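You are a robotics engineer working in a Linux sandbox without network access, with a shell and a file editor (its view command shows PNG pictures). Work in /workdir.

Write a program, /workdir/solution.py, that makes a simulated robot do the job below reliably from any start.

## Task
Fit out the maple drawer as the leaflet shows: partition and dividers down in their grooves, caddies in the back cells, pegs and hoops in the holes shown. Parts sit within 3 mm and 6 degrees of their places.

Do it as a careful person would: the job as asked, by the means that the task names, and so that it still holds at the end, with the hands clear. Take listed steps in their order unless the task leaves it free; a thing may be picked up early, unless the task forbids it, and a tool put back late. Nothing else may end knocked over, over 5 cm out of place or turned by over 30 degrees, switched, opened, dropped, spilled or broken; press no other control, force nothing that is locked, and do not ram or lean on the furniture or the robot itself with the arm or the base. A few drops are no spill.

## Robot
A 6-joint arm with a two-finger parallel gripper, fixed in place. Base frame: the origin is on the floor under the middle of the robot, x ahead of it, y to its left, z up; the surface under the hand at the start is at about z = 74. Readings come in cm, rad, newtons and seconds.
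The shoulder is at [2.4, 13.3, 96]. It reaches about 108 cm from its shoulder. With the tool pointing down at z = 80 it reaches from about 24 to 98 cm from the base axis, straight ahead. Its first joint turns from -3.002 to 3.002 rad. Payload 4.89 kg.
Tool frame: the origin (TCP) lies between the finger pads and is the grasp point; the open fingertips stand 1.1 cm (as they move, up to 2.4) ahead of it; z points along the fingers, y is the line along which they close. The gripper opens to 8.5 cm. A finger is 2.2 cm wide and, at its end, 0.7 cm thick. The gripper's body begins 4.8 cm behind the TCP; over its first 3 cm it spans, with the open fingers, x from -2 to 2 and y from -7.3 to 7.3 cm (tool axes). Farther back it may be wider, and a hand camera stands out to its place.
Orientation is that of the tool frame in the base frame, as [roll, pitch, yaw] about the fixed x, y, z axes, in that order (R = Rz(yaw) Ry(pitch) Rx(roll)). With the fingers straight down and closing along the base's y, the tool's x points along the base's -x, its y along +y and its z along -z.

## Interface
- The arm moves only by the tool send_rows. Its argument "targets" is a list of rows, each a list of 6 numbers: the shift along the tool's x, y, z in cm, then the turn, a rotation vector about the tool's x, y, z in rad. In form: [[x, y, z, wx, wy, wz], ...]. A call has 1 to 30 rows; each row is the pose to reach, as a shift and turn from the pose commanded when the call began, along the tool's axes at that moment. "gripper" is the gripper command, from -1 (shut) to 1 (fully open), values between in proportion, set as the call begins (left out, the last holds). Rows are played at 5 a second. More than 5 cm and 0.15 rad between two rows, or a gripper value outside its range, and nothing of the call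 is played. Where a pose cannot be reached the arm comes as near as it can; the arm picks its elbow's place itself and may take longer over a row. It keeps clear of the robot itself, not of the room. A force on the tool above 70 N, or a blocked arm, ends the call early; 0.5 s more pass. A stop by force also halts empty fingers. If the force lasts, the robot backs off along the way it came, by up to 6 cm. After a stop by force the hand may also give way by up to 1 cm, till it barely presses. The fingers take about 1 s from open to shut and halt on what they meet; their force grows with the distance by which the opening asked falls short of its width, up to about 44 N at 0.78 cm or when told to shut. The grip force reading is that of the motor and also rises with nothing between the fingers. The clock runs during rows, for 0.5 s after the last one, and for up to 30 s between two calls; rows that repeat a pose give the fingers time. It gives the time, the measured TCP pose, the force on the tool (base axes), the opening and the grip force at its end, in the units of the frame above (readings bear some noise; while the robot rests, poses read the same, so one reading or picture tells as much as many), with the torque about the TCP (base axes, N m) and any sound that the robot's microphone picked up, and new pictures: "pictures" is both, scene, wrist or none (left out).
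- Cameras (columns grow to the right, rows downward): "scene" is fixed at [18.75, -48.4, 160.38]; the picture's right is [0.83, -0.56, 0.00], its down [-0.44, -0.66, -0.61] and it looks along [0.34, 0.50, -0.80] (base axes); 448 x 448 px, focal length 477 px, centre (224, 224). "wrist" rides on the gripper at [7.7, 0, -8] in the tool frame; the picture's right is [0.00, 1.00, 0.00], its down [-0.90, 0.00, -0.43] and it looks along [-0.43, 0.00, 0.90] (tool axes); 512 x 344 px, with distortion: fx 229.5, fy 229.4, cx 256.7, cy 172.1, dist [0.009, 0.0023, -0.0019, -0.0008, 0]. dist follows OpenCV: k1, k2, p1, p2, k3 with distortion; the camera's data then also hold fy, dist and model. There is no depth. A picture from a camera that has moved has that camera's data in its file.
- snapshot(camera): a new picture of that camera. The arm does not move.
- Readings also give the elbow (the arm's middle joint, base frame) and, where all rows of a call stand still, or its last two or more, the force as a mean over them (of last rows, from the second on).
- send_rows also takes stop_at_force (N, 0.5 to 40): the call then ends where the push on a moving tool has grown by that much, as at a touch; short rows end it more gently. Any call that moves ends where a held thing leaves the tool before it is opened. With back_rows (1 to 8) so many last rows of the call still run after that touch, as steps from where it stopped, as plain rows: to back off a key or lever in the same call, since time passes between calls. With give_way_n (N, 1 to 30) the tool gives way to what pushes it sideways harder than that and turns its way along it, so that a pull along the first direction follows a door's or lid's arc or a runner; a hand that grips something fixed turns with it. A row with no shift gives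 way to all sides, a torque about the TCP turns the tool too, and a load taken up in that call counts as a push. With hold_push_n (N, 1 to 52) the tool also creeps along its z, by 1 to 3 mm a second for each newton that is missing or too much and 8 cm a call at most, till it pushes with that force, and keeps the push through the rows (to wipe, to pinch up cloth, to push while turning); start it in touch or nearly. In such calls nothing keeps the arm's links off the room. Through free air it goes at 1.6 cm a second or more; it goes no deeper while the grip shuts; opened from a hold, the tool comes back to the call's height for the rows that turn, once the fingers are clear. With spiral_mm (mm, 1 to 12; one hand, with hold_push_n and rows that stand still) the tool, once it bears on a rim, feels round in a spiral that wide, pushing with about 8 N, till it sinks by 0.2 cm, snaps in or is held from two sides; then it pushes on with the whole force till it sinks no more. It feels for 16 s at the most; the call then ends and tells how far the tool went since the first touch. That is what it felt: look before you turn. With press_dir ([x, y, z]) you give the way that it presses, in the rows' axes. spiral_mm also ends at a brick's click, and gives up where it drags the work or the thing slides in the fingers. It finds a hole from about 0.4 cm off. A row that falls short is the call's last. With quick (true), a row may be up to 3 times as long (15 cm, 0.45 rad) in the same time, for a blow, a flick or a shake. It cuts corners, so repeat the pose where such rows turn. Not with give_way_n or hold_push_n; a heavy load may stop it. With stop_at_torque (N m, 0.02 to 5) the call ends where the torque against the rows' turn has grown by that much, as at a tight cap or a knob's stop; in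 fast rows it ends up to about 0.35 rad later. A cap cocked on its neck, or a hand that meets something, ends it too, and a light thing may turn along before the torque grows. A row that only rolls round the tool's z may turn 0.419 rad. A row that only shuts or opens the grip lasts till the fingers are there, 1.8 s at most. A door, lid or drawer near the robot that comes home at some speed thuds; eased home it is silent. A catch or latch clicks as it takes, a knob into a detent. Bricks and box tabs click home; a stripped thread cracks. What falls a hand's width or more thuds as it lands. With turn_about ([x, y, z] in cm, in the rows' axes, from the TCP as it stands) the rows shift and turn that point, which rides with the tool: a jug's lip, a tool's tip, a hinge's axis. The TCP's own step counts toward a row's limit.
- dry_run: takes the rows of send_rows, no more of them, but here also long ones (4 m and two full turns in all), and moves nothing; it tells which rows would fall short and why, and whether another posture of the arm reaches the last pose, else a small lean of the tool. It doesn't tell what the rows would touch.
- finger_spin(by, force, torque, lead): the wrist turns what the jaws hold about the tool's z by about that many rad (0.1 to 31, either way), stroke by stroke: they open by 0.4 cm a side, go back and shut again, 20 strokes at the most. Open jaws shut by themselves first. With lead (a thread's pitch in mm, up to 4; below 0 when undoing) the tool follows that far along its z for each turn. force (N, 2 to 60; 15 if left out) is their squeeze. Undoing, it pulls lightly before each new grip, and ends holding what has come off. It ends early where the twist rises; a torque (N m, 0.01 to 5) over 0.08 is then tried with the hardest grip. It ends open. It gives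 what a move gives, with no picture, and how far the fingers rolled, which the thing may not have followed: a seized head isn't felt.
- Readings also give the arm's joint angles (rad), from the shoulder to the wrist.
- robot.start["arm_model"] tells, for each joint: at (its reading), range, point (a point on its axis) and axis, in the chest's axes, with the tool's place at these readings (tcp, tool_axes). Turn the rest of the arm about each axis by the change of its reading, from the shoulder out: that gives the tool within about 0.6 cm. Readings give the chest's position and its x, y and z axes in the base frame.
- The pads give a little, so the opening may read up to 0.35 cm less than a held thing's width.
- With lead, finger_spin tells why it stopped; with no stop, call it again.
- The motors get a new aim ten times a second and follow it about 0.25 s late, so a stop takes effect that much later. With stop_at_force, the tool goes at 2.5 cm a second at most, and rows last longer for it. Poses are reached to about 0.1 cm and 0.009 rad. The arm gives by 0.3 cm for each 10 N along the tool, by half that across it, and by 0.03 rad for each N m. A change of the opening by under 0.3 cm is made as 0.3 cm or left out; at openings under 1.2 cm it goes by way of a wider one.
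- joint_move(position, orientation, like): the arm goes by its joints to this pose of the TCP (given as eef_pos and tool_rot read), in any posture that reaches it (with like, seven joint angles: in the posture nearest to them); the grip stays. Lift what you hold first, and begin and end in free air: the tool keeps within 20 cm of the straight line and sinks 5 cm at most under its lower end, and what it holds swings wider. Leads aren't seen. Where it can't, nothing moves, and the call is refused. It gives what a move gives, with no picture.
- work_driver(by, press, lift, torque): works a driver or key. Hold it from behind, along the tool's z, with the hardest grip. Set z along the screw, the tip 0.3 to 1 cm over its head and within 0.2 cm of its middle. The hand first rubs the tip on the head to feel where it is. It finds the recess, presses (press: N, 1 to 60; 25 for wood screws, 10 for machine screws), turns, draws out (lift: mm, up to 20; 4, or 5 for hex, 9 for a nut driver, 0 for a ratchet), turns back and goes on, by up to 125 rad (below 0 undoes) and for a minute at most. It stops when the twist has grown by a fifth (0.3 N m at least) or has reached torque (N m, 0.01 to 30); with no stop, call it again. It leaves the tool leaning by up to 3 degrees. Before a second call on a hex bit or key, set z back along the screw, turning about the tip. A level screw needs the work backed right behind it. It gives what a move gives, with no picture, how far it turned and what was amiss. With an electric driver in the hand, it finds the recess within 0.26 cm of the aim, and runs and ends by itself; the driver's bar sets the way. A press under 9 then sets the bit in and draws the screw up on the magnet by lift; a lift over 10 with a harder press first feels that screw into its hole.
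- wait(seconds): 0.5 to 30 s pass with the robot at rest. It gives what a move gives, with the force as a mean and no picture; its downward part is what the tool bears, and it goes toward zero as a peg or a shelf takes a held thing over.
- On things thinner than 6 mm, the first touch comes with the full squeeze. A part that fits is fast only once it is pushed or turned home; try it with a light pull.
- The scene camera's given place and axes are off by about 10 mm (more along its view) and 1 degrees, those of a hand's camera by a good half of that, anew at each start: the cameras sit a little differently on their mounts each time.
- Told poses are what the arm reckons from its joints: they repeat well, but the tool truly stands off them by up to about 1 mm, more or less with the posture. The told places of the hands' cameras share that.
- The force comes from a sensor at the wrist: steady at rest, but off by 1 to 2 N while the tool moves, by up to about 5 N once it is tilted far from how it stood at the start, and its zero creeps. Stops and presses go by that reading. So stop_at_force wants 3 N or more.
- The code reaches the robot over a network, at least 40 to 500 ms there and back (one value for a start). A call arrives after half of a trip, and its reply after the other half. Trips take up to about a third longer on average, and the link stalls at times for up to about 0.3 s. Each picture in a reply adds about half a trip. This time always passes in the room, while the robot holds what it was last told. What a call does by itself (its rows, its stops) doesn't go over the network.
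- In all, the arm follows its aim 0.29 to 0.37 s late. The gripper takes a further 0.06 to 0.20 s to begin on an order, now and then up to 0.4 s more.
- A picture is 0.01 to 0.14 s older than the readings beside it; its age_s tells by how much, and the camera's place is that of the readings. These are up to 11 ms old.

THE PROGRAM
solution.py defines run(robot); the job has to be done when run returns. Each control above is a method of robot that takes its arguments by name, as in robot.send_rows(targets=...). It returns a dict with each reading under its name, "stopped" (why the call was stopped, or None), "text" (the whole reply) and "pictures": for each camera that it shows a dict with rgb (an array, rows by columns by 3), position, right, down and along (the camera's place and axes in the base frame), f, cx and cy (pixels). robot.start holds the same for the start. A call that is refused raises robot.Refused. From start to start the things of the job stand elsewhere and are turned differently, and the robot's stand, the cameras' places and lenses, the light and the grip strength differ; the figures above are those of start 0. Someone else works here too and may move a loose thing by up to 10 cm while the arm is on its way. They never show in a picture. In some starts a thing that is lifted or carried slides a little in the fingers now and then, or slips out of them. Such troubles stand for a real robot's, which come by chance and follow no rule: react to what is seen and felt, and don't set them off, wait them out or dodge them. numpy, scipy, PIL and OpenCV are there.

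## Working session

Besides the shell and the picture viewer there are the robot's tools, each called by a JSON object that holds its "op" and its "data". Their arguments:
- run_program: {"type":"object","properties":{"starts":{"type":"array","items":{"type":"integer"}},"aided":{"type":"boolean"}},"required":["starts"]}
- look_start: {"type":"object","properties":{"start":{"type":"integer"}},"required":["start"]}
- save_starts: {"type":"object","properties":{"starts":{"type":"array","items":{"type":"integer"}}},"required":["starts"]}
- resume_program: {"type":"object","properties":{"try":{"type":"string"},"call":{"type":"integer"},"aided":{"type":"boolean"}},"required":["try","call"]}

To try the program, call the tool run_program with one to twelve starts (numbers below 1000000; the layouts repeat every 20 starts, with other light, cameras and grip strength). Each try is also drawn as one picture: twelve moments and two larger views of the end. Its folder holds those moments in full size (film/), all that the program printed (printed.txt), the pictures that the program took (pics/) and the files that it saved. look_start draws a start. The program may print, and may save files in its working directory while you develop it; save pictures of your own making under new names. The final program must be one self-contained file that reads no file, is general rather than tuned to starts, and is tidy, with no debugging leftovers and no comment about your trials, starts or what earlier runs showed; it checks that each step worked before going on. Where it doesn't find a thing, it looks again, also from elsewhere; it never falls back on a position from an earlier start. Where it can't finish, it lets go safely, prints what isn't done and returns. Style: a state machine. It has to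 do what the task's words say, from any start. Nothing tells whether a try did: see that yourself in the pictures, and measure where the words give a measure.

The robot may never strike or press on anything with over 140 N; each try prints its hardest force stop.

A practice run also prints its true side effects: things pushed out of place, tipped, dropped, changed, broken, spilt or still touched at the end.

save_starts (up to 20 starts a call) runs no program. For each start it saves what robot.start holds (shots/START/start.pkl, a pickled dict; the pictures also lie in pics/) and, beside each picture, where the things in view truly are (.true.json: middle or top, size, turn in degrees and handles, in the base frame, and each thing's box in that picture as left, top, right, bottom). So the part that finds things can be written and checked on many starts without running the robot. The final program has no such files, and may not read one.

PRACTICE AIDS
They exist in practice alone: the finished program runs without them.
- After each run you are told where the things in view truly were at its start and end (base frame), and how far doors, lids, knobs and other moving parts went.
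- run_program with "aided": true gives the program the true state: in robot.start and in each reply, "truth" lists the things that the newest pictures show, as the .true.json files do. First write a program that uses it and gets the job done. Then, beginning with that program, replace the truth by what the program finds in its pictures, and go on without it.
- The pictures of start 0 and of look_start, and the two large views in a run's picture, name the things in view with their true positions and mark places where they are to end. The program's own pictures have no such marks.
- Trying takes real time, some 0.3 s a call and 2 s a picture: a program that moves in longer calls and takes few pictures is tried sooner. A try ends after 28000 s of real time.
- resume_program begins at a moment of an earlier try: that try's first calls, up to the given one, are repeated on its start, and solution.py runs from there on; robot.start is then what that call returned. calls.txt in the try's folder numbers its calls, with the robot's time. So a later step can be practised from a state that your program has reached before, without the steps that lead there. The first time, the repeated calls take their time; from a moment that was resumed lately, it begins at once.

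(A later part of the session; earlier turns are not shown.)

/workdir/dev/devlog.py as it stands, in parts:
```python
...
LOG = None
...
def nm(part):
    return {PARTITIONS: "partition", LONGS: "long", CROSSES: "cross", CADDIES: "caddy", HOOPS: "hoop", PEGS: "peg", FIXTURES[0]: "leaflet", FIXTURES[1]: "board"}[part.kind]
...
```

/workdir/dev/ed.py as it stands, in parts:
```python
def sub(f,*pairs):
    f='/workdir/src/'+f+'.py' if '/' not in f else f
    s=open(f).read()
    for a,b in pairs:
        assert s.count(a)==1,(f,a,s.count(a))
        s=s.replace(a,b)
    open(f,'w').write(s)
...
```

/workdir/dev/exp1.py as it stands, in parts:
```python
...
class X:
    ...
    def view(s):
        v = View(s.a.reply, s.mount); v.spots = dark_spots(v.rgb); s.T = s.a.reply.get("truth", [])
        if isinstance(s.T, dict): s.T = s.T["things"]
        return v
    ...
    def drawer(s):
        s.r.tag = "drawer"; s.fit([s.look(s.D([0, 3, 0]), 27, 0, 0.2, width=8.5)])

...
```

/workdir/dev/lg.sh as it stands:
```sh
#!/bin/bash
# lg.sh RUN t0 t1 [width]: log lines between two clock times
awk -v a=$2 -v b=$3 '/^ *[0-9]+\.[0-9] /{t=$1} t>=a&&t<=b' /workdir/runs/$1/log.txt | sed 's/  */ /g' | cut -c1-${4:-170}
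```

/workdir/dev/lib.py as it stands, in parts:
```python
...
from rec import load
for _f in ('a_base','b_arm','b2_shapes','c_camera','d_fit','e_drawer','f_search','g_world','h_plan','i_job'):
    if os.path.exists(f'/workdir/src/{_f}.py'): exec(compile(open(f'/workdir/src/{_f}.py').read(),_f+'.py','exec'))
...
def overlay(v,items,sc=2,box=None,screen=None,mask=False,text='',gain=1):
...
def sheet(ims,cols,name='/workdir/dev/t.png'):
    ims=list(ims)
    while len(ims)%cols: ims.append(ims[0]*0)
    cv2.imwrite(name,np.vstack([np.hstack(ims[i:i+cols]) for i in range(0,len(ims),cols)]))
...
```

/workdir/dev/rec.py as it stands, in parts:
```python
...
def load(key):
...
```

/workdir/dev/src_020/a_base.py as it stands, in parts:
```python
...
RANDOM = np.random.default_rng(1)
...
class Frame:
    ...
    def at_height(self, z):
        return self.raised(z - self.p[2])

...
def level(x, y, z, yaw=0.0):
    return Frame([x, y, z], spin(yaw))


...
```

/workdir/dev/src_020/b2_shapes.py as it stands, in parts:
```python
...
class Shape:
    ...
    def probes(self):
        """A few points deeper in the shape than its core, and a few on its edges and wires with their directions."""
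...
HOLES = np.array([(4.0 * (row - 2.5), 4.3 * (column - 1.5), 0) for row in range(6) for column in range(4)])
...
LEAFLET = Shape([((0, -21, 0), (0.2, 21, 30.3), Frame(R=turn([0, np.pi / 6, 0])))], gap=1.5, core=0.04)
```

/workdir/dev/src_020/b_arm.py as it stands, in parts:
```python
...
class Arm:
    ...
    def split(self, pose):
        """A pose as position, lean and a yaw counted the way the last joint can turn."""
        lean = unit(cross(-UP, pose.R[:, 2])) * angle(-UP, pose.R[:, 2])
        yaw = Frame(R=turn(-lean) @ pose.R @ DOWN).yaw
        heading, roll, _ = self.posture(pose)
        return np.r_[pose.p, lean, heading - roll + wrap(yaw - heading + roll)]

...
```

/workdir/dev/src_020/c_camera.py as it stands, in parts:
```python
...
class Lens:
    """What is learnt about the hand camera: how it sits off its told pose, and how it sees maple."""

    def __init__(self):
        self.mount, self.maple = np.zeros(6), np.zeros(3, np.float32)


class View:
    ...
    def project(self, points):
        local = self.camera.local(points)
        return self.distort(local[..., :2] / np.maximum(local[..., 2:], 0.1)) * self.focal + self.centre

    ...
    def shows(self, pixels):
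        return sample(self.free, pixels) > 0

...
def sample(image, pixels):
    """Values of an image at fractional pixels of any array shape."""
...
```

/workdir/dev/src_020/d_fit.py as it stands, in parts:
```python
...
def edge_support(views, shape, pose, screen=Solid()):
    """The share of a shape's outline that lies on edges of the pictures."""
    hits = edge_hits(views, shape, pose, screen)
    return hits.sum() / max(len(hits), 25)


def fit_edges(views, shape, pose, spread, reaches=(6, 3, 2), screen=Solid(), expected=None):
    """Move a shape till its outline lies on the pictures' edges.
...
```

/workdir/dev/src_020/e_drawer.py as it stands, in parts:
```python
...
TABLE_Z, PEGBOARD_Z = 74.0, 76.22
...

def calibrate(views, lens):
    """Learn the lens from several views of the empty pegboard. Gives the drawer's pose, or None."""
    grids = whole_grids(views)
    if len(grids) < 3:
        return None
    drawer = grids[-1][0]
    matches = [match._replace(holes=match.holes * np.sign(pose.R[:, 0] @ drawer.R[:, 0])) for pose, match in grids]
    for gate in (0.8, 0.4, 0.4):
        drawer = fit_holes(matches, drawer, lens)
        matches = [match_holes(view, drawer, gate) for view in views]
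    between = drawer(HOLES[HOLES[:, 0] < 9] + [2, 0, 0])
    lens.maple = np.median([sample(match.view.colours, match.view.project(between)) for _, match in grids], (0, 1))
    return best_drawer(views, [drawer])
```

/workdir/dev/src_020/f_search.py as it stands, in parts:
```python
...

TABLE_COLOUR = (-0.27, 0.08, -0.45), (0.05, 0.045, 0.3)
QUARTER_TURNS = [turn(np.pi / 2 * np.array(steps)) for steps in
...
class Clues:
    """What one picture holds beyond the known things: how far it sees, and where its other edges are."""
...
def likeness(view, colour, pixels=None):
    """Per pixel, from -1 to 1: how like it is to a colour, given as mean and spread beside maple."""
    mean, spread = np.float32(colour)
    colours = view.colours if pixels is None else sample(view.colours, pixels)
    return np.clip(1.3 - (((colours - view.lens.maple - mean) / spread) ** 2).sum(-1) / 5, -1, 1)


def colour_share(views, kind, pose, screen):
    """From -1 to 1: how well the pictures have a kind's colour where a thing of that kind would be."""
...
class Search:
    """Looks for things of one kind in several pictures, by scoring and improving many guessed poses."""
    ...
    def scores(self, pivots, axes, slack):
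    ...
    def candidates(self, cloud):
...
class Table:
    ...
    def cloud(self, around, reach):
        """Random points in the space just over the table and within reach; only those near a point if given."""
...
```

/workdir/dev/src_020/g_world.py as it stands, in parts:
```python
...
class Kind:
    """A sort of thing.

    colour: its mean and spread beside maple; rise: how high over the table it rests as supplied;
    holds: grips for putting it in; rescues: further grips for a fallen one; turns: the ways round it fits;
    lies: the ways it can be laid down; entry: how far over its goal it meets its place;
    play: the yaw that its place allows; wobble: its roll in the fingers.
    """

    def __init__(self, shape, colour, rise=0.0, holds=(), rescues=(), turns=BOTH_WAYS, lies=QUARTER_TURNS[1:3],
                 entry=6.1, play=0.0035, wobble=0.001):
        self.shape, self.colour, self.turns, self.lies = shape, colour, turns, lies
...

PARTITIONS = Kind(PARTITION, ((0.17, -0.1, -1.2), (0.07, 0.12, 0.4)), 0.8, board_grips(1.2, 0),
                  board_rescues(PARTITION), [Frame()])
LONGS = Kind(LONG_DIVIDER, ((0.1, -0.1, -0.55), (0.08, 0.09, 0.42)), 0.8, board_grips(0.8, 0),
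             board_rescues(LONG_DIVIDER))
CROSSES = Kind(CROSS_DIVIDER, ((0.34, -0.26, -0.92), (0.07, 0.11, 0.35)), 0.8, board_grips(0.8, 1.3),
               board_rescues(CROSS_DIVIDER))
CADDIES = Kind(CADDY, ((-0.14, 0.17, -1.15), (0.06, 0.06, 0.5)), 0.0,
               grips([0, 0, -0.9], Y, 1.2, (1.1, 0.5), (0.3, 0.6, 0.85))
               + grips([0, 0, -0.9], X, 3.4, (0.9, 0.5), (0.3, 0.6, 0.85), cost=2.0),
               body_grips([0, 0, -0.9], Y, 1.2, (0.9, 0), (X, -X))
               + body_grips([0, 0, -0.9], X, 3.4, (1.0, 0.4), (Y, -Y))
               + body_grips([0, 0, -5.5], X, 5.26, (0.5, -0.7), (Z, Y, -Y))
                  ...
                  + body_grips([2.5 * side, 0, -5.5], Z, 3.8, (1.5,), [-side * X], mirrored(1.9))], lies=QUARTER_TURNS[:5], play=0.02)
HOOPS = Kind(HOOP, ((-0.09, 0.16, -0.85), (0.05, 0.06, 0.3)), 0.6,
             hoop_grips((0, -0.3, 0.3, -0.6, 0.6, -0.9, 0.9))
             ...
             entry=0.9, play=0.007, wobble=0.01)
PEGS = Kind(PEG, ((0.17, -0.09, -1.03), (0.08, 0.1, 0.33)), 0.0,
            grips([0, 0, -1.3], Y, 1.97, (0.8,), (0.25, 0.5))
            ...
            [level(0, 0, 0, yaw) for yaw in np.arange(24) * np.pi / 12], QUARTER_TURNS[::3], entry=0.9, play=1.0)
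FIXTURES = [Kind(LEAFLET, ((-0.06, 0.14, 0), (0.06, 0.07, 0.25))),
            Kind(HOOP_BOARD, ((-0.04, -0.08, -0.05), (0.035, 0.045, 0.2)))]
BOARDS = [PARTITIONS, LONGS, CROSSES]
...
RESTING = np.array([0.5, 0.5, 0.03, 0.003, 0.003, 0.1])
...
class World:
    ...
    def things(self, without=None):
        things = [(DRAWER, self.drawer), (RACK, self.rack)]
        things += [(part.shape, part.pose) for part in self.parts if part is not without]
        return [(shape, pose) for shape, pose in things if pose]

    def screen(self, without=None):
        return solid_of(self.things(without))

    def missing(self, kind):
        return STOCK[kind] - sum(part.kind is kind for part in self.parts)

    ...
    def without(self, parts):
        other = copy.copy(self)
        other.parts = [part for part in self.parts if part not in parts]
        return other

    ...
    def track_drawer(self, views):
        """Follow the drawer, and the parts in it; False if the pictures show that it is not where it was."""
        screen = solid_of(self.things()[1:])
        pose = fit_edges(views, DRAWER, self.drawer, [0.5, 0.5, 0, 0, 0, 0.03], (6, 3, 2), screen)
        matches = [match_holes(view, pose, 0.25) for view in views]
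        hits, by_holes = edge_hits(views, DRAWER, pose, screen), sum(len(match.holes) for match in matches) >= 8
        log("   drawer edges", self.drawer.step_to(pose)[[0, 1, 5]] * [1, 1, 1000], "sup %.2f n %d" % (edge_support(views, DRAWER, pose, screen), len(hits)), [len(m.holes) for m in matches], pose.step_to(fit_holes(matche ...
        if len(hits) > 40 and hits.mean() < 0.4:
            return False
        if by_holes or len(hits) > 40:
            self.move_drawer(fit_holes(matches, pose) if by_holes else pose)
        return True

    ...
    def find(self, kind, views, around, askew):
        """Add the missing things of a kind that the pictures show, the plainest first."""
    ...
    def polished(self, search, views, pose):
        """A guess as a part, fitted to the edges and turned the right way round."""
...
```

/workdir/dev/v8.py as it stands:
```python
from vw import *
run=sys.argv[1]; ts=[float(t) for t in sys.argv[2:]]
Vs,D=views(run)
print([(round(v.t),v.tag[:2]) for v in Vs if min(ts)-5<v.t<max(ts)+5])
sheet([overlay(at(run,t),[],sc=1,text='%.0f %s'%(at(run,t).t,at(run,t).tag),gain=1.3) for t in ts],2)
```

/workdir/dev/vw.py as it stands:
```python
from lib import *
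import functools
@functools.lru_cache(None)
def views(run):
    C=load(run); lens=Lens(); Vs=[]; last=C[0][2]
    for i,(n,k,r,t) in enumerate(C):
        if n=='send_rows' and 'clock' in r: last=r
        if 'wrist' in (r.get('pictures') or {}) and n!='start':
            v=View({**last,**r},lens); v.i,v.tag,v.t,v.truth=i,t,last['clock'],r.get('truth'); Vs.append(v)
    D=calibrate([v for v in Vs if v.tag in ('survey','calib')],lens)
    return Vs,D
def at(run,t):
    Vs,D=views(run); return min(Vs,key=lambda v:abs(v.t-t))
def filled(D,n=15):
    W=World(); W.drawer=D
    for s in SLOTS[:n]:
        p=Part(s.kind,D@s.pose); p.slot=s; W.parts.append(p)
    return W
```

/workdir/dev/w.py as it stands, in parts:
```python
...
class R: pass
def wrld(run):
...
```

```bash
cd /workdir/dev; export OMP_NUM_THREADS=1 OPENBLAS_NUM_THREADS=1; F='drawer edges\|sits\| or sup\|track board\|track leaflet\|chose 0\| off \|find peg False$'; ./lg.sh 020_start136 808 960 150 | grep -v "$F\|track hoop" | head -40; ./lg.sh 020_start136 1570 1600 150 | grep -v "$F\|track hoop";  ./lg.sh 020_start136 1690 1900 150 | grep -v "$F\|track hoop"; python v8.py 020_start136 815 850 860 875 1760 1850
```

```text
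 808.1 search peg [72.2 2.16 94.1 ] w 0.0
 find peg False 0.60,0.80/0.1
 find peg True 0.48,0.46/14.7* 0.34,0.72/13.6*
 831.2 choose peg [78.87 -1.38 98.94] w 0.0
 chose 1 [ 78.81 -19.49 77.6 ] [-0. -0. 1.] True [ 84.85 -24.93 77.59] [0. 0. 1.] True
 831.2 approach peg [78.87 -1.38 98.94] w 0.0
 plan cost 0.33 grip [0. 0. 0.25] lean 0.00 open 3.9699999999999998 roll -1.64
 track peg sup 0.85 n 94 step [ 0.01 0.01 -0. ] 0.001 err [ 0.02 0.03 -0.1 ]
 855.9 approach peg [ 78.72 -19.51 88.27] w 3.99
 plan cost 0.21 grip [0. 0. 0.25] lean 0.00 open 3.9699999999999998 roll -1.12
 track peg sup 0.84 n 95 step [ 0.05 -0.03 -0.01] 0.001 err [ 0.07 -0. -0.11]
 859.5 grasp peg [ 78.73 -19.5 88.28] w 3.99
 at pick [-0.03 0. 0.01 -1.67 -1.51 -1.2 ] 
 track peg sup 0.81 n 90 step [-0.01 0.01 -0.02] 0.001 err [ 0.05 0.01 -0.13]
 closed 2.01 step [-0.02 0.02 0.03 -0. -0. -0. ]
 867.3 carry peg [ 78.82 -19.52 81.73] w 2.01
 873.0 align peg [56.68 1.36 94.55] w 2.01
 held peg *0.50 [0.01 0.04 0. 0.15] 0.49 [ 0.12 0.04 -0.01 -0.37] 0.59 [-0.06 0.02 0.17 0.05] err [-0.07 0.08 -0.2 ]
 held peg *0.47 [ 0.01 -0.03 0.01 0.27] 0.49 [-0.03 -0.03 0.01 0.36] 0.48 [-0.07 -0.03 0.12 0.03] err [ 0.01 0.06 -0.19]
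 877.6 insert peg [56.73 1.35 85.17] w 2.01
 down -0.04 [ 0.03 -0.01] [-0.6 0.5 2.1] [-0.07, -0.06, 0.01] stopped in row 6: the force on the tool changed by
 881.6 centre peg [56.69 1.34 83.06] w 2.01
 881.6 release peg [56.69 1.34 83.06] w 2.01
 885.8 choose peg [56.7 1.33 90.56] w 2.97
 chose 1 [ 84.85 -24.93 77.59] [0. 0. 1.] True
 885.8 approach peg [56.7 1.33 90.56] w 2.97
 plan cost 0.21 grip [0. 0. 0.25] lean 0.00 open 3.9699999999999998 roll -1.26
 track peg sup 0.85 n 95 step [ 0.01 0.01 -0. ] 0.000 err [-0.04 -0.02 -0.11]
 891.4 approach peg [ 84.82 -24.96 88.17] w 3.96
 plan cost 0.08 grip [0. 0. 0.25] lean 0.00 open 3.9699999999999998 roll -0.74
 track peg sup 0.86 n 95 step [ 0.02 -0.01 -0.01] 0.001 err [-0.02 -0.04 -0.12]
 895.0 grasp peg [ 84.9 -24.91 88.19] w 3.96
 at pick [-0.01 -0.02 0.03 1.65 0.57 -0.03] 
 track peg sup 0.78 n 90 step [-0. -0. -0.02] 0.001 err [-0.01 -0.04 -0.14]
 closed 2.01 step [-0.01 -0.02 0.04 0. -0. -0. ]
 902.6 carry peg [ 84.86 -24.92 81.74] w 2.01
 908.1 align peg [56.31 -7.17 94.6 ] w 2.01
 held peg *0.61 [-0. -0.03 0. -0.48] 0.62 [ 0.07 -0.03 -0. -0.92] 0.66 [-0.17 -0.04 0.28 0.28] err [ 0.01 -0. -0.17]
 held peg 0.07 [-0. 0.02 -0. -0.01] 0.07 [ 0.59 -0.09 -0. -0.01] *0.19 [0.2 0. 2.52 0.05] err [ 0.01 -0.01 -5.9 ]
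 held peg *0.06 [0. 0.03 0. 0.02] 0.09 [-0.3 0.04 -0. 0.02] 0.09 [0.03 0.07 2.33 0.04] err [ 0.21 0.01 -3.38]
1576.8 choose peg [56.21 -7.2 96.02] w 2.97
 chose 1 [56.25 -7.25 80.98] [ 0. -0. 1.] True
1576.8 approach peg [56.21 -7.2 96.02] w 2.97
 plan cost 1.03 grip [0. 0. 0.25] lean 0.00 open 3.9699999999999998 roll -0.37
 track peg sup 0.18 n 95 step [-0.51 0.01 -0. ] 0.000 err [-0.36 -0.04 -4.32]
 LOSE [56.26 -7.22 91.57] None None
1579.5 search peg [56.26 -7.22 91.57] w 3.96
 find peg False 0.78,0.57/0.1
 find caddy True
1692.9 search peg [76.54 -6.02 86.49] w 0.0
 find peg False 0.58,0.81/0.0
1714.6 choose peg [78.42 0.08 98.93] w 0.0
 chose 1
 chose 2 [74.86 -2.31 74.97] [-1. 0. 0.] True
1714.6 approach peg [78.42 0.08 98.93] w 0.0
 plan cost 5.71 grip [-1.03 0. -3.88] lean 0.26 open 8.5 roll -0.34
 track peg sup 0.73 n 76 step [-0.04 0.03 -0.01] 0.009 err [-0.04 0.02 -0.03]
1754.0 grasp peg [76.82 -1.97 82.26] w 8.48
 at pick [ 0.03 -0.06 0. -1.31 1.8 1.76] 
 track peg sup 0.28 n 22 step [ 0.02 0.01 -0. ] 0.002 err [-0.03 0.04 -0.04]
 LOSE [76.82 -1.96 82.24] None None
1764.7 search peg [76.82 -1.96 82.24] w 8.48
 find peg False 0.59,0.81/0.0
1786.6 choose peg [78.44 0.25 98.97] w 8.48
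 chose 1
 chose 2 [74.87 -2.32 74.97] [-1. 0. 0.] True
1786.6 approach peg [78.44 0.25 98.97] w 8.48
 plan cost 5.71 grip [-1.03 0. -3.88] lean 0.26 open 8.5 roll -0.34
 track peg sup 0.73 n 76 step [-0.05 -0.01 -0. ] 0.006 err [-0.06 -0.03 -0.03]
1823.7 grasp peg [76.8 -1.99 82.23] w 8.48
 at pick [ 0.02 -0.01 -0.05 -0.32 -0.2 -2.26] 
 track peg sup 0.32 n 22 step [0.02 0. 0. ] 0.004 err [-0.05 -0.03 -0.03]
 closed 7.49 step [ 0.01 -0.01 -0.05 0. -0. -0.01]
1834.3 carry peg [75.11 -2.26 75.94] w 7.49
1838.8 set_aside peg [ 80.96 -17.06 86.49] w 7.49
 held peg *0.79 [0.05 0.02 0.04 0. ] 0.75 [ 0.11 -0. -0. -0. ] 0.81 [-0.04 0.06 0.18 0. ] err [-0.1 -0.04 -0.03]
 held peg *0.78 [ 0.01 0.03 0.01 -0. ] 0.57 [ 0.05 0.02 -0.01 -0. ] 0.77 [-0.14 0.08 0.21 0. ] err [-0.09 0.04 -0.03]
 aside 0.02 [-1. 0. -0.] [-0.2 0.3 0. ] stopped in row 7: the force on the tool changed by
 track peg sup 0.28 n 266 step [-0. -0.23 0.22] 0.014 err [ 1.27 -0.2 0.23]
 LOSE [ 84.96 -15.05 98.97] None None
1873.3 search peg [ 84.96 -15.05 98.97] w 8.48
 find hoop False 0.69,-0.19/0.1
 find peg False 0.64,0.67/0.1
 find hoop False 0.69,-0.09/0.1
1892.3 choose peg [ 82.42 -21.14 98.91] w 8.48
 chose 1 [ 79.74 -16.97 74.96] [-1. 0. 0.] True
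1892.3 approach peg [ 82.42 -21.14 98.91] w 8.48
 plan cost 7.58 grip [ 1.79 0. -0.72] lean 0.62 open 3.9699999999999998 roll -2.27
 track peg sup 0.80 n 92 step [-0.03 -0.05 -0. ] 0.003 err [ 0.02 -0.02 -0.04]
[(815, 'se'), (820, 'se'), (826, 'se'), (831, 'se'), (856, 'ap'), (860, 'ap'), (864, 'gr'), (873, 'al'), (878, 'al'), (886, 're'), (891, 'ap'), (895, 'ap'), (900, 'gr'), (908, 'al'), (913, 'al'), (915, 'al'), (917, 'al'), (981, 'al'), (984, 'al'), (1047, 'al'), (1049, 'al'), (1111, 'al'), (1114, 'al'), (1177, 'al'), (1179, 'al'), (1242, 'al'), (1244, 'al'), (1307, 'al'), (1309, 'al'), (1372, 'al'), (1374, 'al'), (1437, 'al'), (1439, 'al'), (1502, 'al'), (1504, 'al'), (1567, 'al'), (1569, 'al'), (1580, 'ap'), (1585, 'se'), (1591, 'se'), (1596, 'se'), (1602, 'se'), (1621, 'ap'), (1625, 'ap'), (1631, 'gr'), (1639, 'al'), (1644, 'al'), (1652, 're'), (1674, 'ap'), (1682, 'gr'), (1698, 'se'), (1704, 'se'), (1709, 'se'), (1715, 'se'), (1754, 'ap'), (1762, 'gr'), (1770, 'se'), (1776, 'se'), (1781, 'se'), (1787, 'se'), (1824, 'ap'), (1832, 'gr'), (1839, 'se'), (1843, 'se'), (1852, 'se')]
```

View /workdir/dev/t.png

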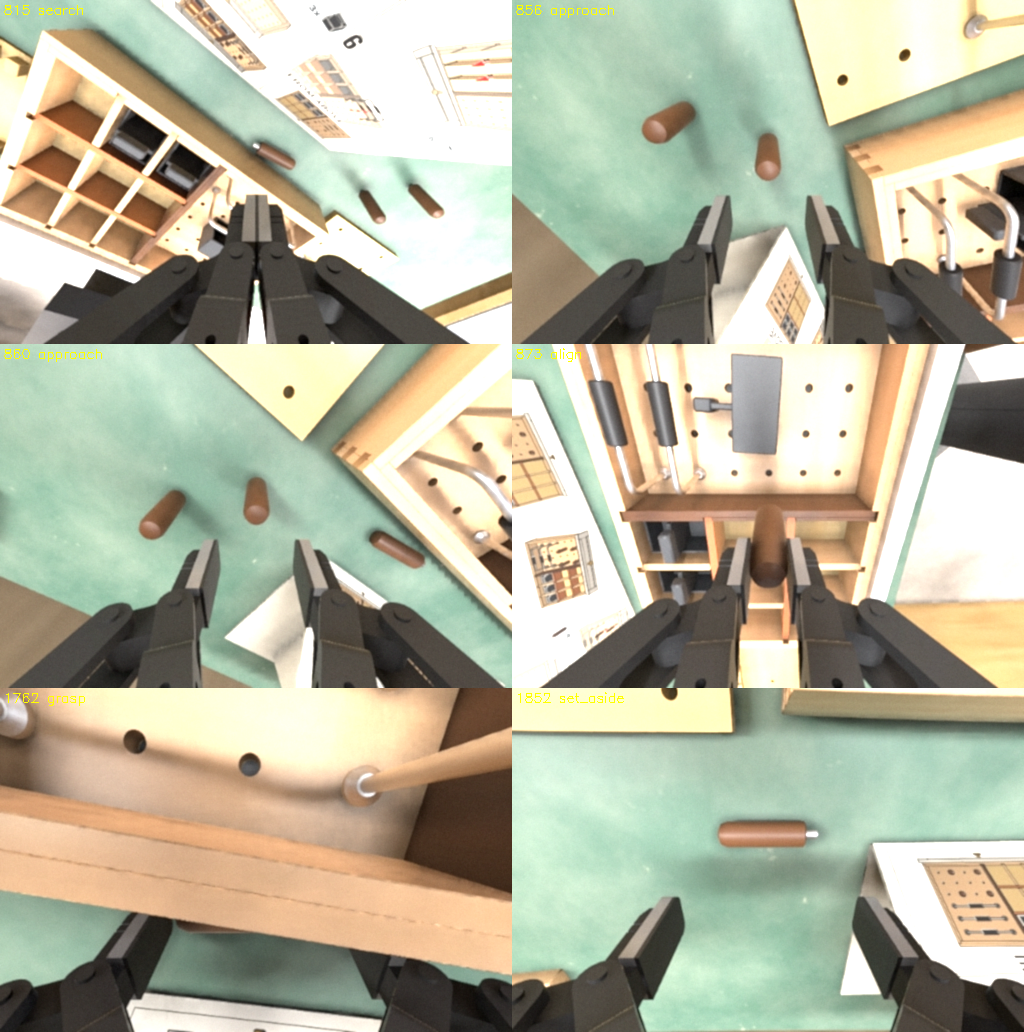

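```bash
cd /workdir/runs; for d in 020_* 019_* 018_*; do awk -v d=$d '/^ *[0-9]+\.[0-9] /{t=$1; st=$2; nm=$3; if(p&&(st=="release"||st=="set_aside"||st=="search"||st=="reorient")){print p, "->", st, dn; p=""; dn=""}} /chose [1-9]/&&/True/{c=$0} /plan cost/{if($3>1.5){sub(/ *plan cost/,""); p=substr(d,10) " " int(t) " " nm $0}} /searched/{dn=dn "s"}' $d/log.txt; done | sed 's/  */ /g; s/open [0-9.]* //' | cut -c1-130
```

```text
136 1651 peg 5.34 grip [-1.03 0. -3.88] lean 0.26 roll -0.33 -> search sssssssssssssssssssssssssssssss
136 1714 peg 5.71 grip [-1.03 0. -3.88] lean 0.26 roll -0.34 -> search 
136 1786 peg 5.71 grip [-1.03 0. -3.88] lean 0.26 roll -0.34 -> set_aside 
136 1892 peg 7.58 grip [ 1.79 0. -0.72] lean 0.62 roll -2.27 -> release ssss
137 588 caddy 6.58 grip [-0.96 0. -0.05] lean 0.74 roll 2.63 -> release 
137 906 hoop 8.80 grip [-6.45 1.09 -1.3 ] lean 0.60 roll 2.75 -> reorient sssss
137 1218 peg 5.23 grip [-1.9 0. -2. ] lean 0.00 roll 1.36 -> set_aside 
137 1397 peg 2.62 grip [0. 0. 0.25] lean 0.15 roll 1.49 -> release 
137 1439 peg 7.87 grip [ 1.79 0. -0.72] lean 0.62 roll 0.62 -> release 
138 317 caddy 2.21 grip [ 1.14 0. -5.21] lean 0.03 roll 1.11 -> set_aside 
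138 373 caddy 4.65 grip [ 0.96 0. -0.05] lean 0.74 roll -2.02 -> release 
138 403 caddy 6.94 grip [ 0.33 4.1 -5.5 ] lean 0.50 roll 0.08 -> set_aside 
138 455 caddy 5.05 grip [ 0.96 0. -0.05] lean 0.73 roll -2.62 -> release 
138 517 hoop 4.90 grip [0. 1. 1.46] lean 0.17 roll 1.17 -> release s
138 617 hoop 8.30 grip [ 6.45 1.88 -4.37] lean 0.72 roll 2.30 -> reorient 
139 368 caddy 5.43 grip [-0.96 0. -0.05] lean 0.74 roll -2.39 -> search 
139 453 caddy 5.12 grip [ 0.96 0. -0.05] lean 0.74 roll -2.83 -> release 
139 619 hoop 8.38 grip [-6.45 -1.88 -1.97] lean 0.51 roll -1.00 -> search ss
139 658 hoop 8.63 grip [-6.45 -1.88 -1.97] lean 0.52 roll -0.84 -> search 
139 698 hoop 8.50 grip [ 6.45 1.88 -1.97] lean 0.51 roll -0.84 -> release 
140 355 caddy 7.46 grip [-3.1 -2.23 -5.5 ] lean 1.21 roll 2.68 -> search 
140 394 caddy 7.44 grip [ 3.1 2.23 -5.5 ] lean 1.21 roll 2.67 -> search 
140 441 caddy 7.44 grip [ 3.1 2.23 -5.5 ] lean 1.22 roll 2.67 -> set_aside 
140 521 caddy 5.29 grip [ 0.96 0. -0.05] lean 0.73 roll -0.80 -> release 
140 599 hoop 5.87 grip [-0.3 0.77 0.61] lean 0.69 roll 0.27 -> release s
140 796 peg 7.00 grip [-1.03 0.59 -4.01] lean 0.03 roll -0.01 -> set_aside s
140 962 peg 9.13 grip [-1.96 0. -1. ] lean 0.47 roll -2.55 -> release ss
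140 1019 peg 8.42 grip [ 1.79 0. -0.72] lean 0.62 roll -1.64 -> search 
140 1069 peg 5.64 grip [-1.03 0. -3.88] lean 0.26 roll -2.23 -> set_aside 
140 1138 peg 9.25 grip [-1.96 0. -1. ] lean 0.47 roll 0.42 -> set_aside 
140 1206 peg 8.59 grip [ 1.79 0. -0.72] lean 0.62 roll -0.26 -> release 
141 425 caddy 4.60 grip [-0.96 0. -0.05] lean 0.73 roll -1.82 -> release 
141 720 hoop 4.20 grip [-6.45 2.15 -5.4 ] lean 0.36 roll -0.63 -> search sss
141 792 hoop 4.47 grip [ 6.45 2.15 -5.4 ] lean 0.15 roll -0.43 -> search 
141 865 hoop 4.40 grip [-6.45 -2.15 -5.4 ] lean 0.15 roll -0.43 -> search 
141 928 hoop 4.32 grip [ 6.45 2.15 -5.4 ] lean 0.15 roll -0.44 -> search 
141 1004 hoop 4.40 grip [-6.45 -2.15 -5.4 ] lean 0.15 roll -0.43 -> search 
141 1223 peg 3.50 grip [-1.9 0. -3.5] lean 0.02 roll 0.36 -> set_aside 
141 1351 peg 7.75 grip [-1.79 0. -0.72] lean 0.62 roll 0.03 -> search 
141 1391 peg 7.48 grip [-1.58 0. -0.47] lean 0.77 roll -0.05 -> release 
124 468 peg 1.79 grip [-0.38 0. 0.2 ] lean 0.25 roll -0.17 -> release ss
125 129 long 5.64 grip [12.76 0. -4.64] lean 0.88 roll 0.60 -> search 
125 188 cross 1.64 grip [ 1.3 0. -0.01] lean 0.00 roll -2.55 -> search 
125 367 cross 10.41 grip [ 7.87 1.96 -2.8 ] lean 0.29 roll 0.45 -> set_aside s
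125 449 cross 1.67 grip [ 9.79 0. -4. ] lean 0.13 roll -2.46 -> set_aside 
125 517 cross 6.84 grip [-0.08 0. 0.45] lean 0.87 roll 0.60 -> release s
128 465 peg 1.79 grip [-0.38 0. 0.2 ] lean 0.25 roll -0.33 -> release sssssss
129 511 peg 9.40 grip [-1.96 0. -1. ] lean 0.47 roll -2.44 -> set_aside sss
129 589 peg 8.37 grip [-1.58 0. -0.47] lean 0.77 roll -2.13 -> search 
129 629 peg 8.38 grip [ 1.58 0. -0.47] lean 0.77 roll -2.13 -> search 
129 669 peg 8.39 grip [-1.58 0. -0.47] lean 0.77 roll -2.13 -> release s
131 188 cross 1.63 grip [-1.3 0. -0.01] lean 0.00 roll -2.68 -> release 
131 439 hoop 3.73 grip [ 6.45 1.9 -3. ] lean 0.25 roll -0.42 -> search 
131 498 hoop 10.66 grip [-6.45 -2.11 -1.09] lean 0.70 roll 0.44 -> release 
131 632 peg 7.83 grip [-1.58 0. -0.47] lean 0.77 roll -1.48 -> release s
135 600 peg 8.06 grip [ 1.79 0. -0.72] lean 0.62 roll -2.02 -> release 
120 191 long 5.52 grip [-0.78 1.43 -2.8 ] lean 0.50 roll 0.18 -> set_aside 
120 243 long 4.71 grip [-0.64 0. -0.24] lean 0.87 roll -2.70 -> release 
120 371 cross 1.58 grip [ 1.3 0. -0.01] lean 0.00 roll -2.50 -> release 
120 517 cross 4.73 grip [ 6.8 -2.23 -2.8 ] lean 0.03 roll 0.65 -> search 
120 576 cross 7.86 grip [-2.76 -1.53 -2.8 ] lean 0.76 roll -0.14 -> set_aside 
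120 630 cross 7.17 grip [0.08 0. 0.45] lean 0.87 roll -2.91 -> release 
121 439 cross 11.72 grip [-2.85 0. -6.38] lean 0.95 roll 0.79 -> set_aside 
121 504 cross 6.99 grip [0.08 0. 0.45] lean 0.85 roll -2.83 -> release 
122 475 cross 6.00 grip [-0.78 1.43 -2.8 ] lean 0.51 roll 0.74 -> set_aside s
122 544 cross 4.66 grip [ 0.96 0. -0.07] lean 1.22 roll 0.34 -> release 
123 268 long 6.21 grip [ 0.78 1.43 -2.8 ] lean 0.50 roll -2.91 -> set_aside 
123 316 long 4.42 grip [ 0.64 0. -0.24] lean 0.86 roll 0.80 -> search 
123 348 long 4.66 grip [ 0.64 0. -0.24] lean 0.88 roll 0.62 -> release 
```

```bash
cd /workdir/dev; export OMP_NUM_THREADS=1 OPENBLAS_NUM_THREADS=1; cat ed.py; cat > e1.py <<'E'
from ed import *
sub('c_camera',('and how it sees maple."""','and how it sees the table\'s green."""'),('self.mount, self.maple =','self.mount, self.green ='))
sub('e_drawer',('''    between = drawer(HOLES[HOLES[:, 0] < 9] + [2, 0, 0])
    lens.maple = np.median([sample(match.view.colours, match.view.project(between)) for _, match in grids], (0, 1))
''','''    lens.green = table_colour(views, drawer)
'''),('''def calibrate(views, lens):''','''def table_colour(views, drawer):
    """The commonest of the greener colours that the pictures have around the drawer."""
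    points = drawer.at_height(TABLE_Z)(RANDOM.uniform((-40, -50, 0), (40, 50, 0), (2000, 3)))
    pixels = [view.project(points) for view in views]
    colours = np.concatenate([sample(view.colours, at[view.shows(at)]) for view, at in zip(views, pixels)])
    alike = colours[:, 0] < np.percentile(colours[:, 0], 25)
    for _ in range(3):
        alike = (np.abs(colours - np.median(colours[alike], 0)) < (0.1, 0.08, 0.6)).all(1)
    return np.median(colours[alike], 0)


def calibrate(views, lens):'''))
sub('f_search',('TABLE_COLOUR = (-0.27, 0.08, -0.45), (0.05, 0.045, 0.3)','TABLE_COLOUR = (0, 0, 0), (0.05, 0.045, 0.3)'),
 ('given as mean and spread beside maple','given as mean and spread beside the table\'s'),('view.lens.maple','view.lens.green'))
sub('g_world',('its mean and spread beside maple','its mean and spread beside the table\'s'),
 ('((0.17, -0.1, -1.2), (0.07, 0.12, 0.4))','((0.43, -0.16, -0.7), (0.07, 0.12, 0.45))'),
 ('((0.1, -0.1, -0.55), (0.08, 0.09, 0.42))','((0.36, -0.16, -0.1), (0.08, 0.09, 0.45))'),
 ('((0.34, -0.26, -0.92), (0.07, 0.11, 0.35))','((0.58, -0.31, -0.42), (0.08, 0.11, 0.4))'),
 ('((-0.14, 0.17, -1.15), (0.06, 0.06, 0.5))','((0.14, 0.1, -0.6), (0.055, 0.06, 0.55))'),
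 ('((-0.09, 0.16, -0.85), (0.05, 0.06, 0.3))','((0.19, 0.1, -0.43), (0.045, 0.055, 0.33))'),
 ('((0.17, -0.09, -1.03), (0.08, 0.1, 0.33))','((0.44, -0.17, -0.62), (0.08, 0.1, 0.35))'),
 ('((-0.06, 0.14, 0), (0.06, 0.07, 0.25))','((0.2, 0.07, 0.4), (0.06, 0.07, 0.25))'),
 ('((-0.04, -0.08, -0.05), (0.035, 0.045, 0.2))','((0.23, -0.14, 0.38), (0.04, 0.05, 0.2))'))
E
python e1.py; mkdir -p cache/old; mv cache/0*.pkl cache/old/; cat > c4.py <<'E'
from w import *
import pickle,io
A={**pickle.load(open('cache/cola.pkl','rb')),**pickle.load(open('cache/colb.pkl','rb'))}
for run in sys.argv[1:]:
    lib.LOG=io.StringIO(); W,P=wrld(run)
    L=[l.split() for l in lib.LOG.getvalue().splitlines() if 'find' in l and len(l.split())>3]
    worst={}
    for l in L:
        s,c=map(float,l[3].split('/')[0].split(',')); w=worst.setdefault(l[1],[9,9]); worst[l[1]]=[min(w[0],s),min(w[1],c)]
    print(run[9:],len(W.parts),W.lens.green-np.median(A[run]['table'],0),*['%s %.2f,%.2f'%(k[:3],*v) for k,v in worst.items()],flush=True)
E
(python c4.py $(cd ../runs; ls -d 019_start*) 018_start121 018_start122 > /tmp/a.txt &  python c4.py $(cd ../runs; ls -d 020_start* 009_start4[0-7]) > /tmp/b.txt; wait); cat /tmp/a.txt /tmp/b.txt
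```

```text
def sub(f,*pairs):
    f='/workdir/src/'+f+'.py' if '/' not in f else f
    s=open(f).read()
    for a,b in pairs:
        assert s.count(a)==1,(f,a,s.count(a))
        s=s.replace(a,b)
    open(f,'w').write(s)
def cut(f,a,b,new):
    f='/workdir/src/'+f+'.py' if '/' not in f else f
    s=open(f).read(); assert s.count(a)==1,(a,s.count(a)); i=s.index(a); j=s.index(b,i+1) if b else len(s)
    open(f,'w').write(s[:i]+new+s[j:])
124 17 [0.   0.   0.03] lea 0.82,0.57 boa 0.71,0.72 par 0.72,0.65 lon 0.66,0.70 cro 0.70,0.79 cad 0.57,0.65 hoo 0.62,0.64 peg 0.74,0.80
125 17 [0.01 0.01 0.03] lea 0.80,0.57 boa 0.68,0.51 par 0.70,0.80 lon 0.69,0.65 cro 0.68,0.71 cad 0.60,0.74 hoo 0.61,0.80 peg 0.69,0.83
126 17 [-0.   -0.    0.05] lea 0.80,0.70 boa 0.77,0.74 par 0.75,0.85 lon 0.71,0.86 cro 0.71,0.74 cad 0.62,0.70 hoo 0.64,0.92 peg 0.72,0.70
127 17 [0.01 0.01 0.04] lea 0.78,0.70 boa 0.74,0.65 par 0.74,0.69 lon 0.73,0.49 cro 0.66,0.51 cad 0.66,0.63 hoo 0.64,0.81 peg 0.75,0.78
128 17 [-0.   -0.   -0.03] lea 0.90,0.69 boa 0.74,0.67 par 0.71,0.72 lon 0.67,0.74 cro 0.69,0.78 cad 0.61,0.76 hoo 0.60,0.83 peg 0.77,0.88
129 17 [-0.    0.    0.02] lea 0.60,0.73 boa 0.82,0.52 par 0.77,0.79 lon 0.74,0.76 cro 0.72,0.69 cad 0.66,0.76 hoo 0.66,0.90 peg 0.76,0.81
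130 17 [-0.   -0.    0.04] lea 0.83,0.72 boa 0.74,0.49 par 0.74,0.83 lon 0.71,0.81 cro 0.69,0.69 cad 0.64,0.70 hoo 0.61,0.96 peg 0.78,0.84
131 17 [0.   0.   0.05] lea 0.55,0.67 boa 0.82,0.69 par 0.78,0.70 lon 0.69,0.65 cro 0.77,0.67 cad 0.68,0.74 hoo 0.69,0.90 peg 0.85,0.85
132 17 [-0. -0.  0.] lea 0.81,0.61 boa 0.73,0.72 par 0.78,0.80 lon 0.74,0.73 cro 0.71,0.75 cad 0.64,0.80 hoo 0.64,0.93 peg 0.78,0.88
133 17 [0.01 0.01 0.05] lea 0.81,0.62 boa 0.71,0.65 par 0.67,0.69 lon 0.72,0.53 cro 0.65,0.55 cad 0.64,0.59 hoo 0.60,0.71 peg 0.83,0.67
134 17 [-0.    0.    0.01] lea 0.87,0.66 boa 0.79,0.63 par 0.73,0.81 lon 0.71,0.83 cro 0.71,0.69 cad 0.63,0.70 hoo 0.58,0.82 peg 0.77,0.85
135 17 [0.   0.   0.02] lea 0.81,0.67 boa 0.75,0.53 par 0.79,0.79 lon 0.74,0.73 cro 0.75,0.74 cad 0.67,0.62 hoo 0.38,0.50 peg 0.58,0.76
121 17 [0.   0.   0.04] lea 0.80,0.69 boa 0.86,0.75 par 0.74,0.81 lon 0.70,0.82 cro 0.78,0.75 cad 0.64,0.80 hoo 0.65,0.91 peg 0.75,0.87
122 17 [0.   0.   0.04] lea 0.79,0.68 boa 0.80,0.71 par 0.78,0.80 lon 0.76,0.76 cro 0.71,0.68 cad 0.69,0.73 hoo 0.67,0.93 peg 0.83,0.77
40 17 [0.   0.   0.03] lea 0.86,0.61 boa 0.83,0.69 par 0.78,0.61 lon 0.78,0.62 cro 0.77,0.81 cad 0.65,0.65 hoo 0.36,0.39 peg 0.79,0.77
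41 17 [0.   0.   0.04] lea 0.76,0.57 boa 0.88,0.69 par 0.76,0.73 lon 0.73,0.72 cro 0.76,0.80 cad 0.67,0.71 hoo 0.65,0.88 peg 0.76,0.85
42 17 [-0.    0.    0.04] lea 0.76,0.69 boa 0.80,0.69 par 0.70,0.82 lon 0.70,0.81 cro 0.62,0.67 cad 0.63,0.80 hoo 0.60,0.85 peg 0.82,0.87
43 17 [-0.   -0.    0.04] lea 0.77,0.61 boa 0.76,0.62 par 0.73,0.76 lon 0.72,0.74 cro 0.71,0.67 cad 0.57,0.69 hoo 0.62,0.87 peg 0.75,0.78
44 17 [0.   0.   0.03] lea 0.52,0.63 boa 0.74,0.73 par 0.78,0.79 lon 0.42,0.72 cro 0.70,0.82 cad 0.64,0.55 hoo 0.59,0.95 peg 0.69,0.78
45 17 [-0.    0.    0.02] lea 0.72,0.73 boa 0.71,0.75 par 0.73,0.87 lon 0.72,0.83 cro 0.69,0.81 cad 0.65,0.85 hoo 0.62,0.95 peg 0.73,0.86
46 17 [0.01 0.01 0.03] lea 0.80,0.66 boa 0.74,0.72 par 0.74,0.76 lon 0.74,0.67 cro 0.71,0.59 cad 0.59,0.80 hoo 0.63,0.86 peg 0.74,0.86
47 17 [0.01 0.01 0.03] lea 0.83,0.64 boa 0.77,0.73 par 0.80,0.77 lon 0.76,0.60 cro 0.67,0.61 cad 0.67,0.76 hoo 0.68,0.85 peg 0.76,0.77
136 17 [0.01 0.   0.09] lea 0.81,0.65 boa 0.80,0.28 par 0.71,0.71 lon 0.67,0.69 cro 0.76,0.70 cad 0.62,0.88 hoo 0.66,0.92 peg 0.76,0.83
137 15 [0.   0.01 0.02] boa 0.82,0.50 par 0.79,0.61 lon 0.78,0.41 cro 0.77,0.64 cad 0.69,0.59 hoo 0.62,0.70 peg 0.81,0.61
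138 17 [-0.   -0.    0.02] lea 0.83,0.62 boa 0.74,0.79 par 0.75,0.73 lon 0.68,0.83 cro 0.72,0.84 cad 0.67,0.82 hoo 0.61,0.87 peg 0.66,0.82
139 17 [-0.   -0.    0.03] lea 0.54,0.71 boa 0.79,0.77 par 0.72,0.75 lon 0.73,0.82 cro 0.71,0.65 cad 0.64,0.72 hoo 0.66,0.90 peg 0.80,0.64
140 17 [0.   0.   0.04] lea 0.54,0.65 boa 0.87,0.63 par 0.76,0.60 lon 0.69,0.68 cro 0.78,0.68 cad 0.64,0.62 hoo 0.65,0.69 peg 0.76,0.60
141 17 [0.   0.   0.03] lea 0.79,0.62 boa 0.84,0.71 par 0.76,0.80 lon 0.73,0.75 cro 0.78,0.75 cad 0.67,0.72 hoo 0.66,0.84 peg 0.77,0.84
```

```bash
cd /workdir/dev; export OMP_NUM_THREADS=1 OPENBLAS_NUM_THREADS=1; head -30 ../runs/020_start137/log.txt | cut -c1-150; cat > d7.py <<'E'
from w import *
run=sys.argv[1]; Vs,D=views(run); W,P=wrld(run)
print([(nm(p),p.middle) for p in W.parts if p.kind in BOARDS+FIXTURES],W.rack and W.rack.p)
print([(t['name'],t['centre'],t['yaw']) for t in Vs[5].truth if 'leaf' in t['name']] if Vs[5].truth else '')
sheet([cv2.resize(overlay(v,W.things(),sc=1,screen=W.screen()),None,fx=.75,fy=.75,interpolation=cv2.INTER_AREA) for v in Vs[:9]],3)
E
python d7.py 020_start137
```

```text
   0.0 survey  [ 47.9   34.39 105.47] w 8.52
  mount [-0.15 -0.6  -0.12 -0.   -0.01 -0.  ] drawer [54.9  -0.21 76.22] -0.017652687802653992
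   drawer edges [-0.02 -0.    0.07] sup 0.86 n 2249 [24, 23, 24, 0, 0, 0, 0, 20, 24] [ 0.    0.   -0.22]
  find board False 0.82,0.61/0.0 0.82,0.56/0.0 0.57,0.47/0.0 0.57,0.43/0.0
  find partition False 0.79,0.47/0.1 0.55,0.29/3.1 0.56,0.22/1.7 0.38,0.27/8.0
  find long False 0.35,0.51/0.9
  find cross False 0.82,0.66/0.1 0.71,0.59/0.1 0.60,0.46/2.5 0.53,0.41/3.8
  find cross False 0.71,0.59/0.1 0.46,0.43/2.3 0.40,0.23/3.9
  find caddy False 0.68,0.39/0.0 0.69,0.30/0.0 0.70,0.17/0.1 0.40,0.25/1.5
  find caddy False 0.69,0.30/0.0 0.70,0.17/0.1 0.40,0.25/1.5 0.37,0.20/1.4
  find caddy False 0.70,0.17/0.1 0.40,0.25/1.5 0.37,0.20/1.4
  find hoop False 0.62,0.47/0.1 0.76,0.02/0.1 0.67,-0.05/0.1
  find hoop False 0.76,0.02/0.1 0.67,-0.05/0.1
  find peg False 0.85,0.61/0.1 0.85,0.48/0.1
  find peg False 0.85,0.48/0.1
  find long False 0.78,0.40/0.1 0.43,0.53/0.8
  find long False 0.39,0.50/0.8
  find hoop False 0.77,-0.02/0.1 0.67,0.10/0.1
  find hoop False 0.77,-0.02/0.1
  find peg False 0.82,0.40/0.1 0.81,0.25/0.1
  find peg False 0.81,0.25/0.1
   sits long sup 0.12 col 0.46 [ 0.2  -0.02  0.1 ]
     or sup 0.16 [-0.02 -0.08  0.72 -0.22  0.01 -0.  ]
   sits long sup 0.06 col 0.39 [ 0.21 -0.   -0.01]
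     or sup 0.08 [-0.01 -0.01  0.6   0.04  0.01  0.  ]
   sits hoop sup 0.18 col -1.00 [ 0.36 -0.13  0.02]
     or sup 0.18 [-0.08  0.2   0.76 -0.02 -0.   -0.  ]
   sits hoop sup 0.09 col -1.00 [ 0.37 -0.1   0.03]
     or sup 0.09 [ 0.15 -0.11 -0.14 -0.01  0.03 -0.01]
   sits hoop sup 0.08 col -1.00 [ 0.33 -0.14  0.06]
[('board', array([ 58.22, -23.98,  74.76])), ('partition', array([52.43, 36.14, 77.75])), ('long', array([52.43, 44.52, 77.55])), ('long', array([52.43, 40.33, 77.56])), ('cross', array([52.4 , 52.93, 77.58])), ('cross', array([52.41, 48.73, 77.57]))] [52.42 44.53 74.  ]
[]
```

View /workdir/dev/t.png

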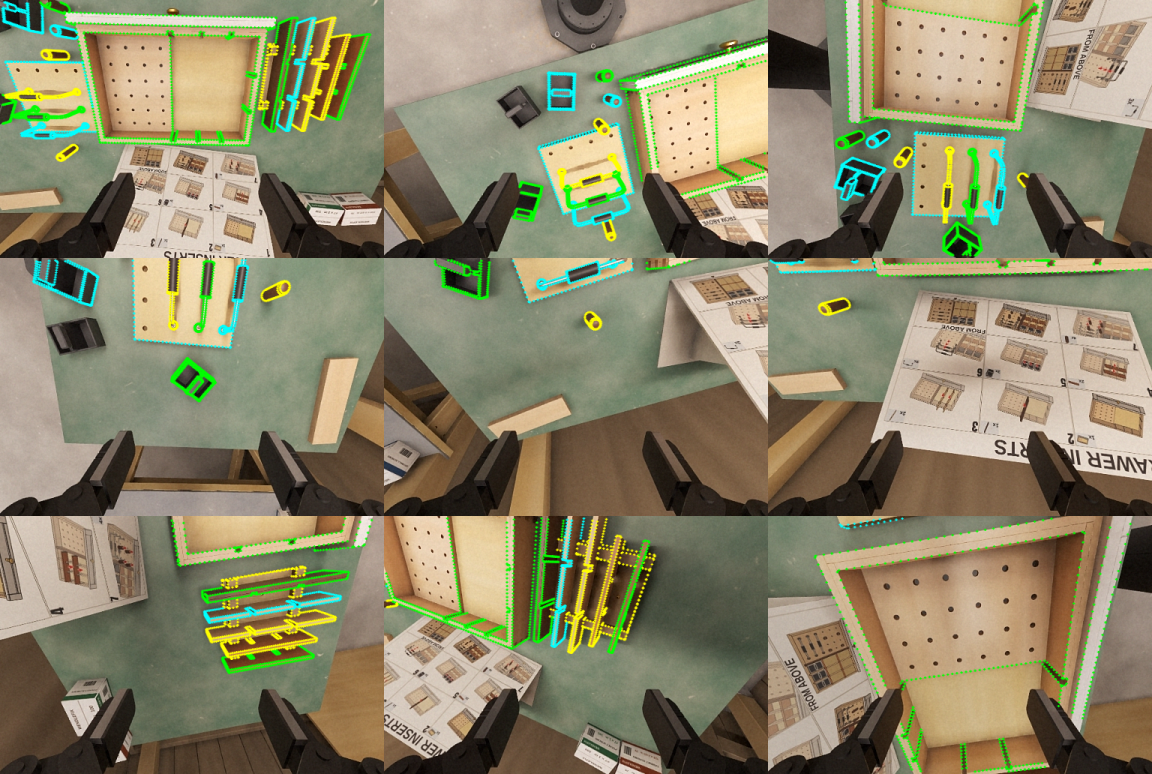

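```bash
cd /workdir/dev; export OMP_NUM_THREADS=1 OPENBLAS_NUM_THREADS=1; cat > d8.py <<'E'
from w import *
run='020_start137'; Vs,D=views(run); W,P=wrld(run); W.lens=Vs[0].lens; V=Vs[:9]
print(W.table.low,W.table.high)
K=FIXTURES[0]
for n in range(4):
    s=Search([Clues(v,W.things()) for v in V],K); c=s.candidates(W.table.cloud(None,np.inf))
    print([(p.p[:2].round(0).tolist(),round(p.yaw,2),round(float(s.scores(p(K.shape.pivot)[None],p.R[None],.2)[0]),2)) for p in c[:3]])
    good=[W.polished(s,V,p) for p in c]; good=[g for g in good if g]; print([(g.pose.p,g.pose.yaw) for g in good])
best=max((fit_edges(V,LEAFLET,level(x,y,74,a),RESTING*3,(12,7,4,2),W.screen()) for x in (71,73,75) for y in (5,8,11,14) for a in (-.15,0,.15)),key=lambda p:edge_support(V,LEAFLET,p,W.screen()))
print(best.p,best.yaw,edge_support(V,LEAFLET,best,W.screen()),colour_share(V,K,best,W.screen()),s.scores(best(K.shape.pivot)[None],best.R[None],.2),s.scores(best(K.shape.pivot)[None],best.R[None],1.3))
pts=best(LEAFLET.probes[0])
for v in V:
    px=v.project(pts); ok=v.shows(px)
    if ok.sum()>3: print(ok.sum(),np.median(sample(v.colours,px[ok]),0)-W.lens.green)
import time
for n in range(4):
    W2=W.without([]); t=time.time(); W2.find(CADDIES,V,None,False); print(W2.missing(CADDIES),time.time()-t)
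E
python d8.py
```

```text
[ 32. -59.] [102.  79.]
[([75.0, 15.0], np.float64(-0.15), 3.29), ([93.0, 14.0], np.float64(2.57), 3.13), ([93.0, 13.0], np.float64(3.01), 3.12)]
[(array([74.36, 15.46, 74.12]), np.float64(-0.12492256432577806)), (array([74.02, 12.73, 74.12]), np.float64(-0.12271067709960981))]
[([74.0, 15.0], np.float64(-0.12), 3.59), ([93.0, 13.0], np.float64(3.01), 3.13), ([94.0, 16.0], np.float64(2.97), 3.09)]
[(array([74.21, 14.41, 74.14]), np.float64(-0.12489551651846935))]
[([74.0, 14.0], np.float64(-0.13), 3.68), ([94.0, 14.0], np.float64(3.0), 3.26), ([93.0, 14.0], np.float64(2.57), 3.17)]
[(array([74.21, 14.41, 74.14]), np.float64(-0.12487045234773471))]
[([74.0, 14.0], np.float64(-0.13), 3.71), ([94.0, 14.0], np.float64(3.0), 3.28), ([86.0, 15.0], np.float64(2.98), 3.11)]
[(array([74.21, 14.41, 74.14]), np.float64(-0.12487855835937585))]
[74.21 14.42 74.15] -0.12253379654055573 0.8455623109009142 0.5171636 [3.75] [4.58]
15 [0.18 0.04 0.24]
4 [0.2  0.03 0.05]
18 [0.18 0.05 0.19]
7 [0.16 0.05 0.04]
13 [0.18 0.02 0.19]
1 3.2112390995025635
1 3.3261983394622803
1 3.306335926055908
1 3.2632663249969482
```

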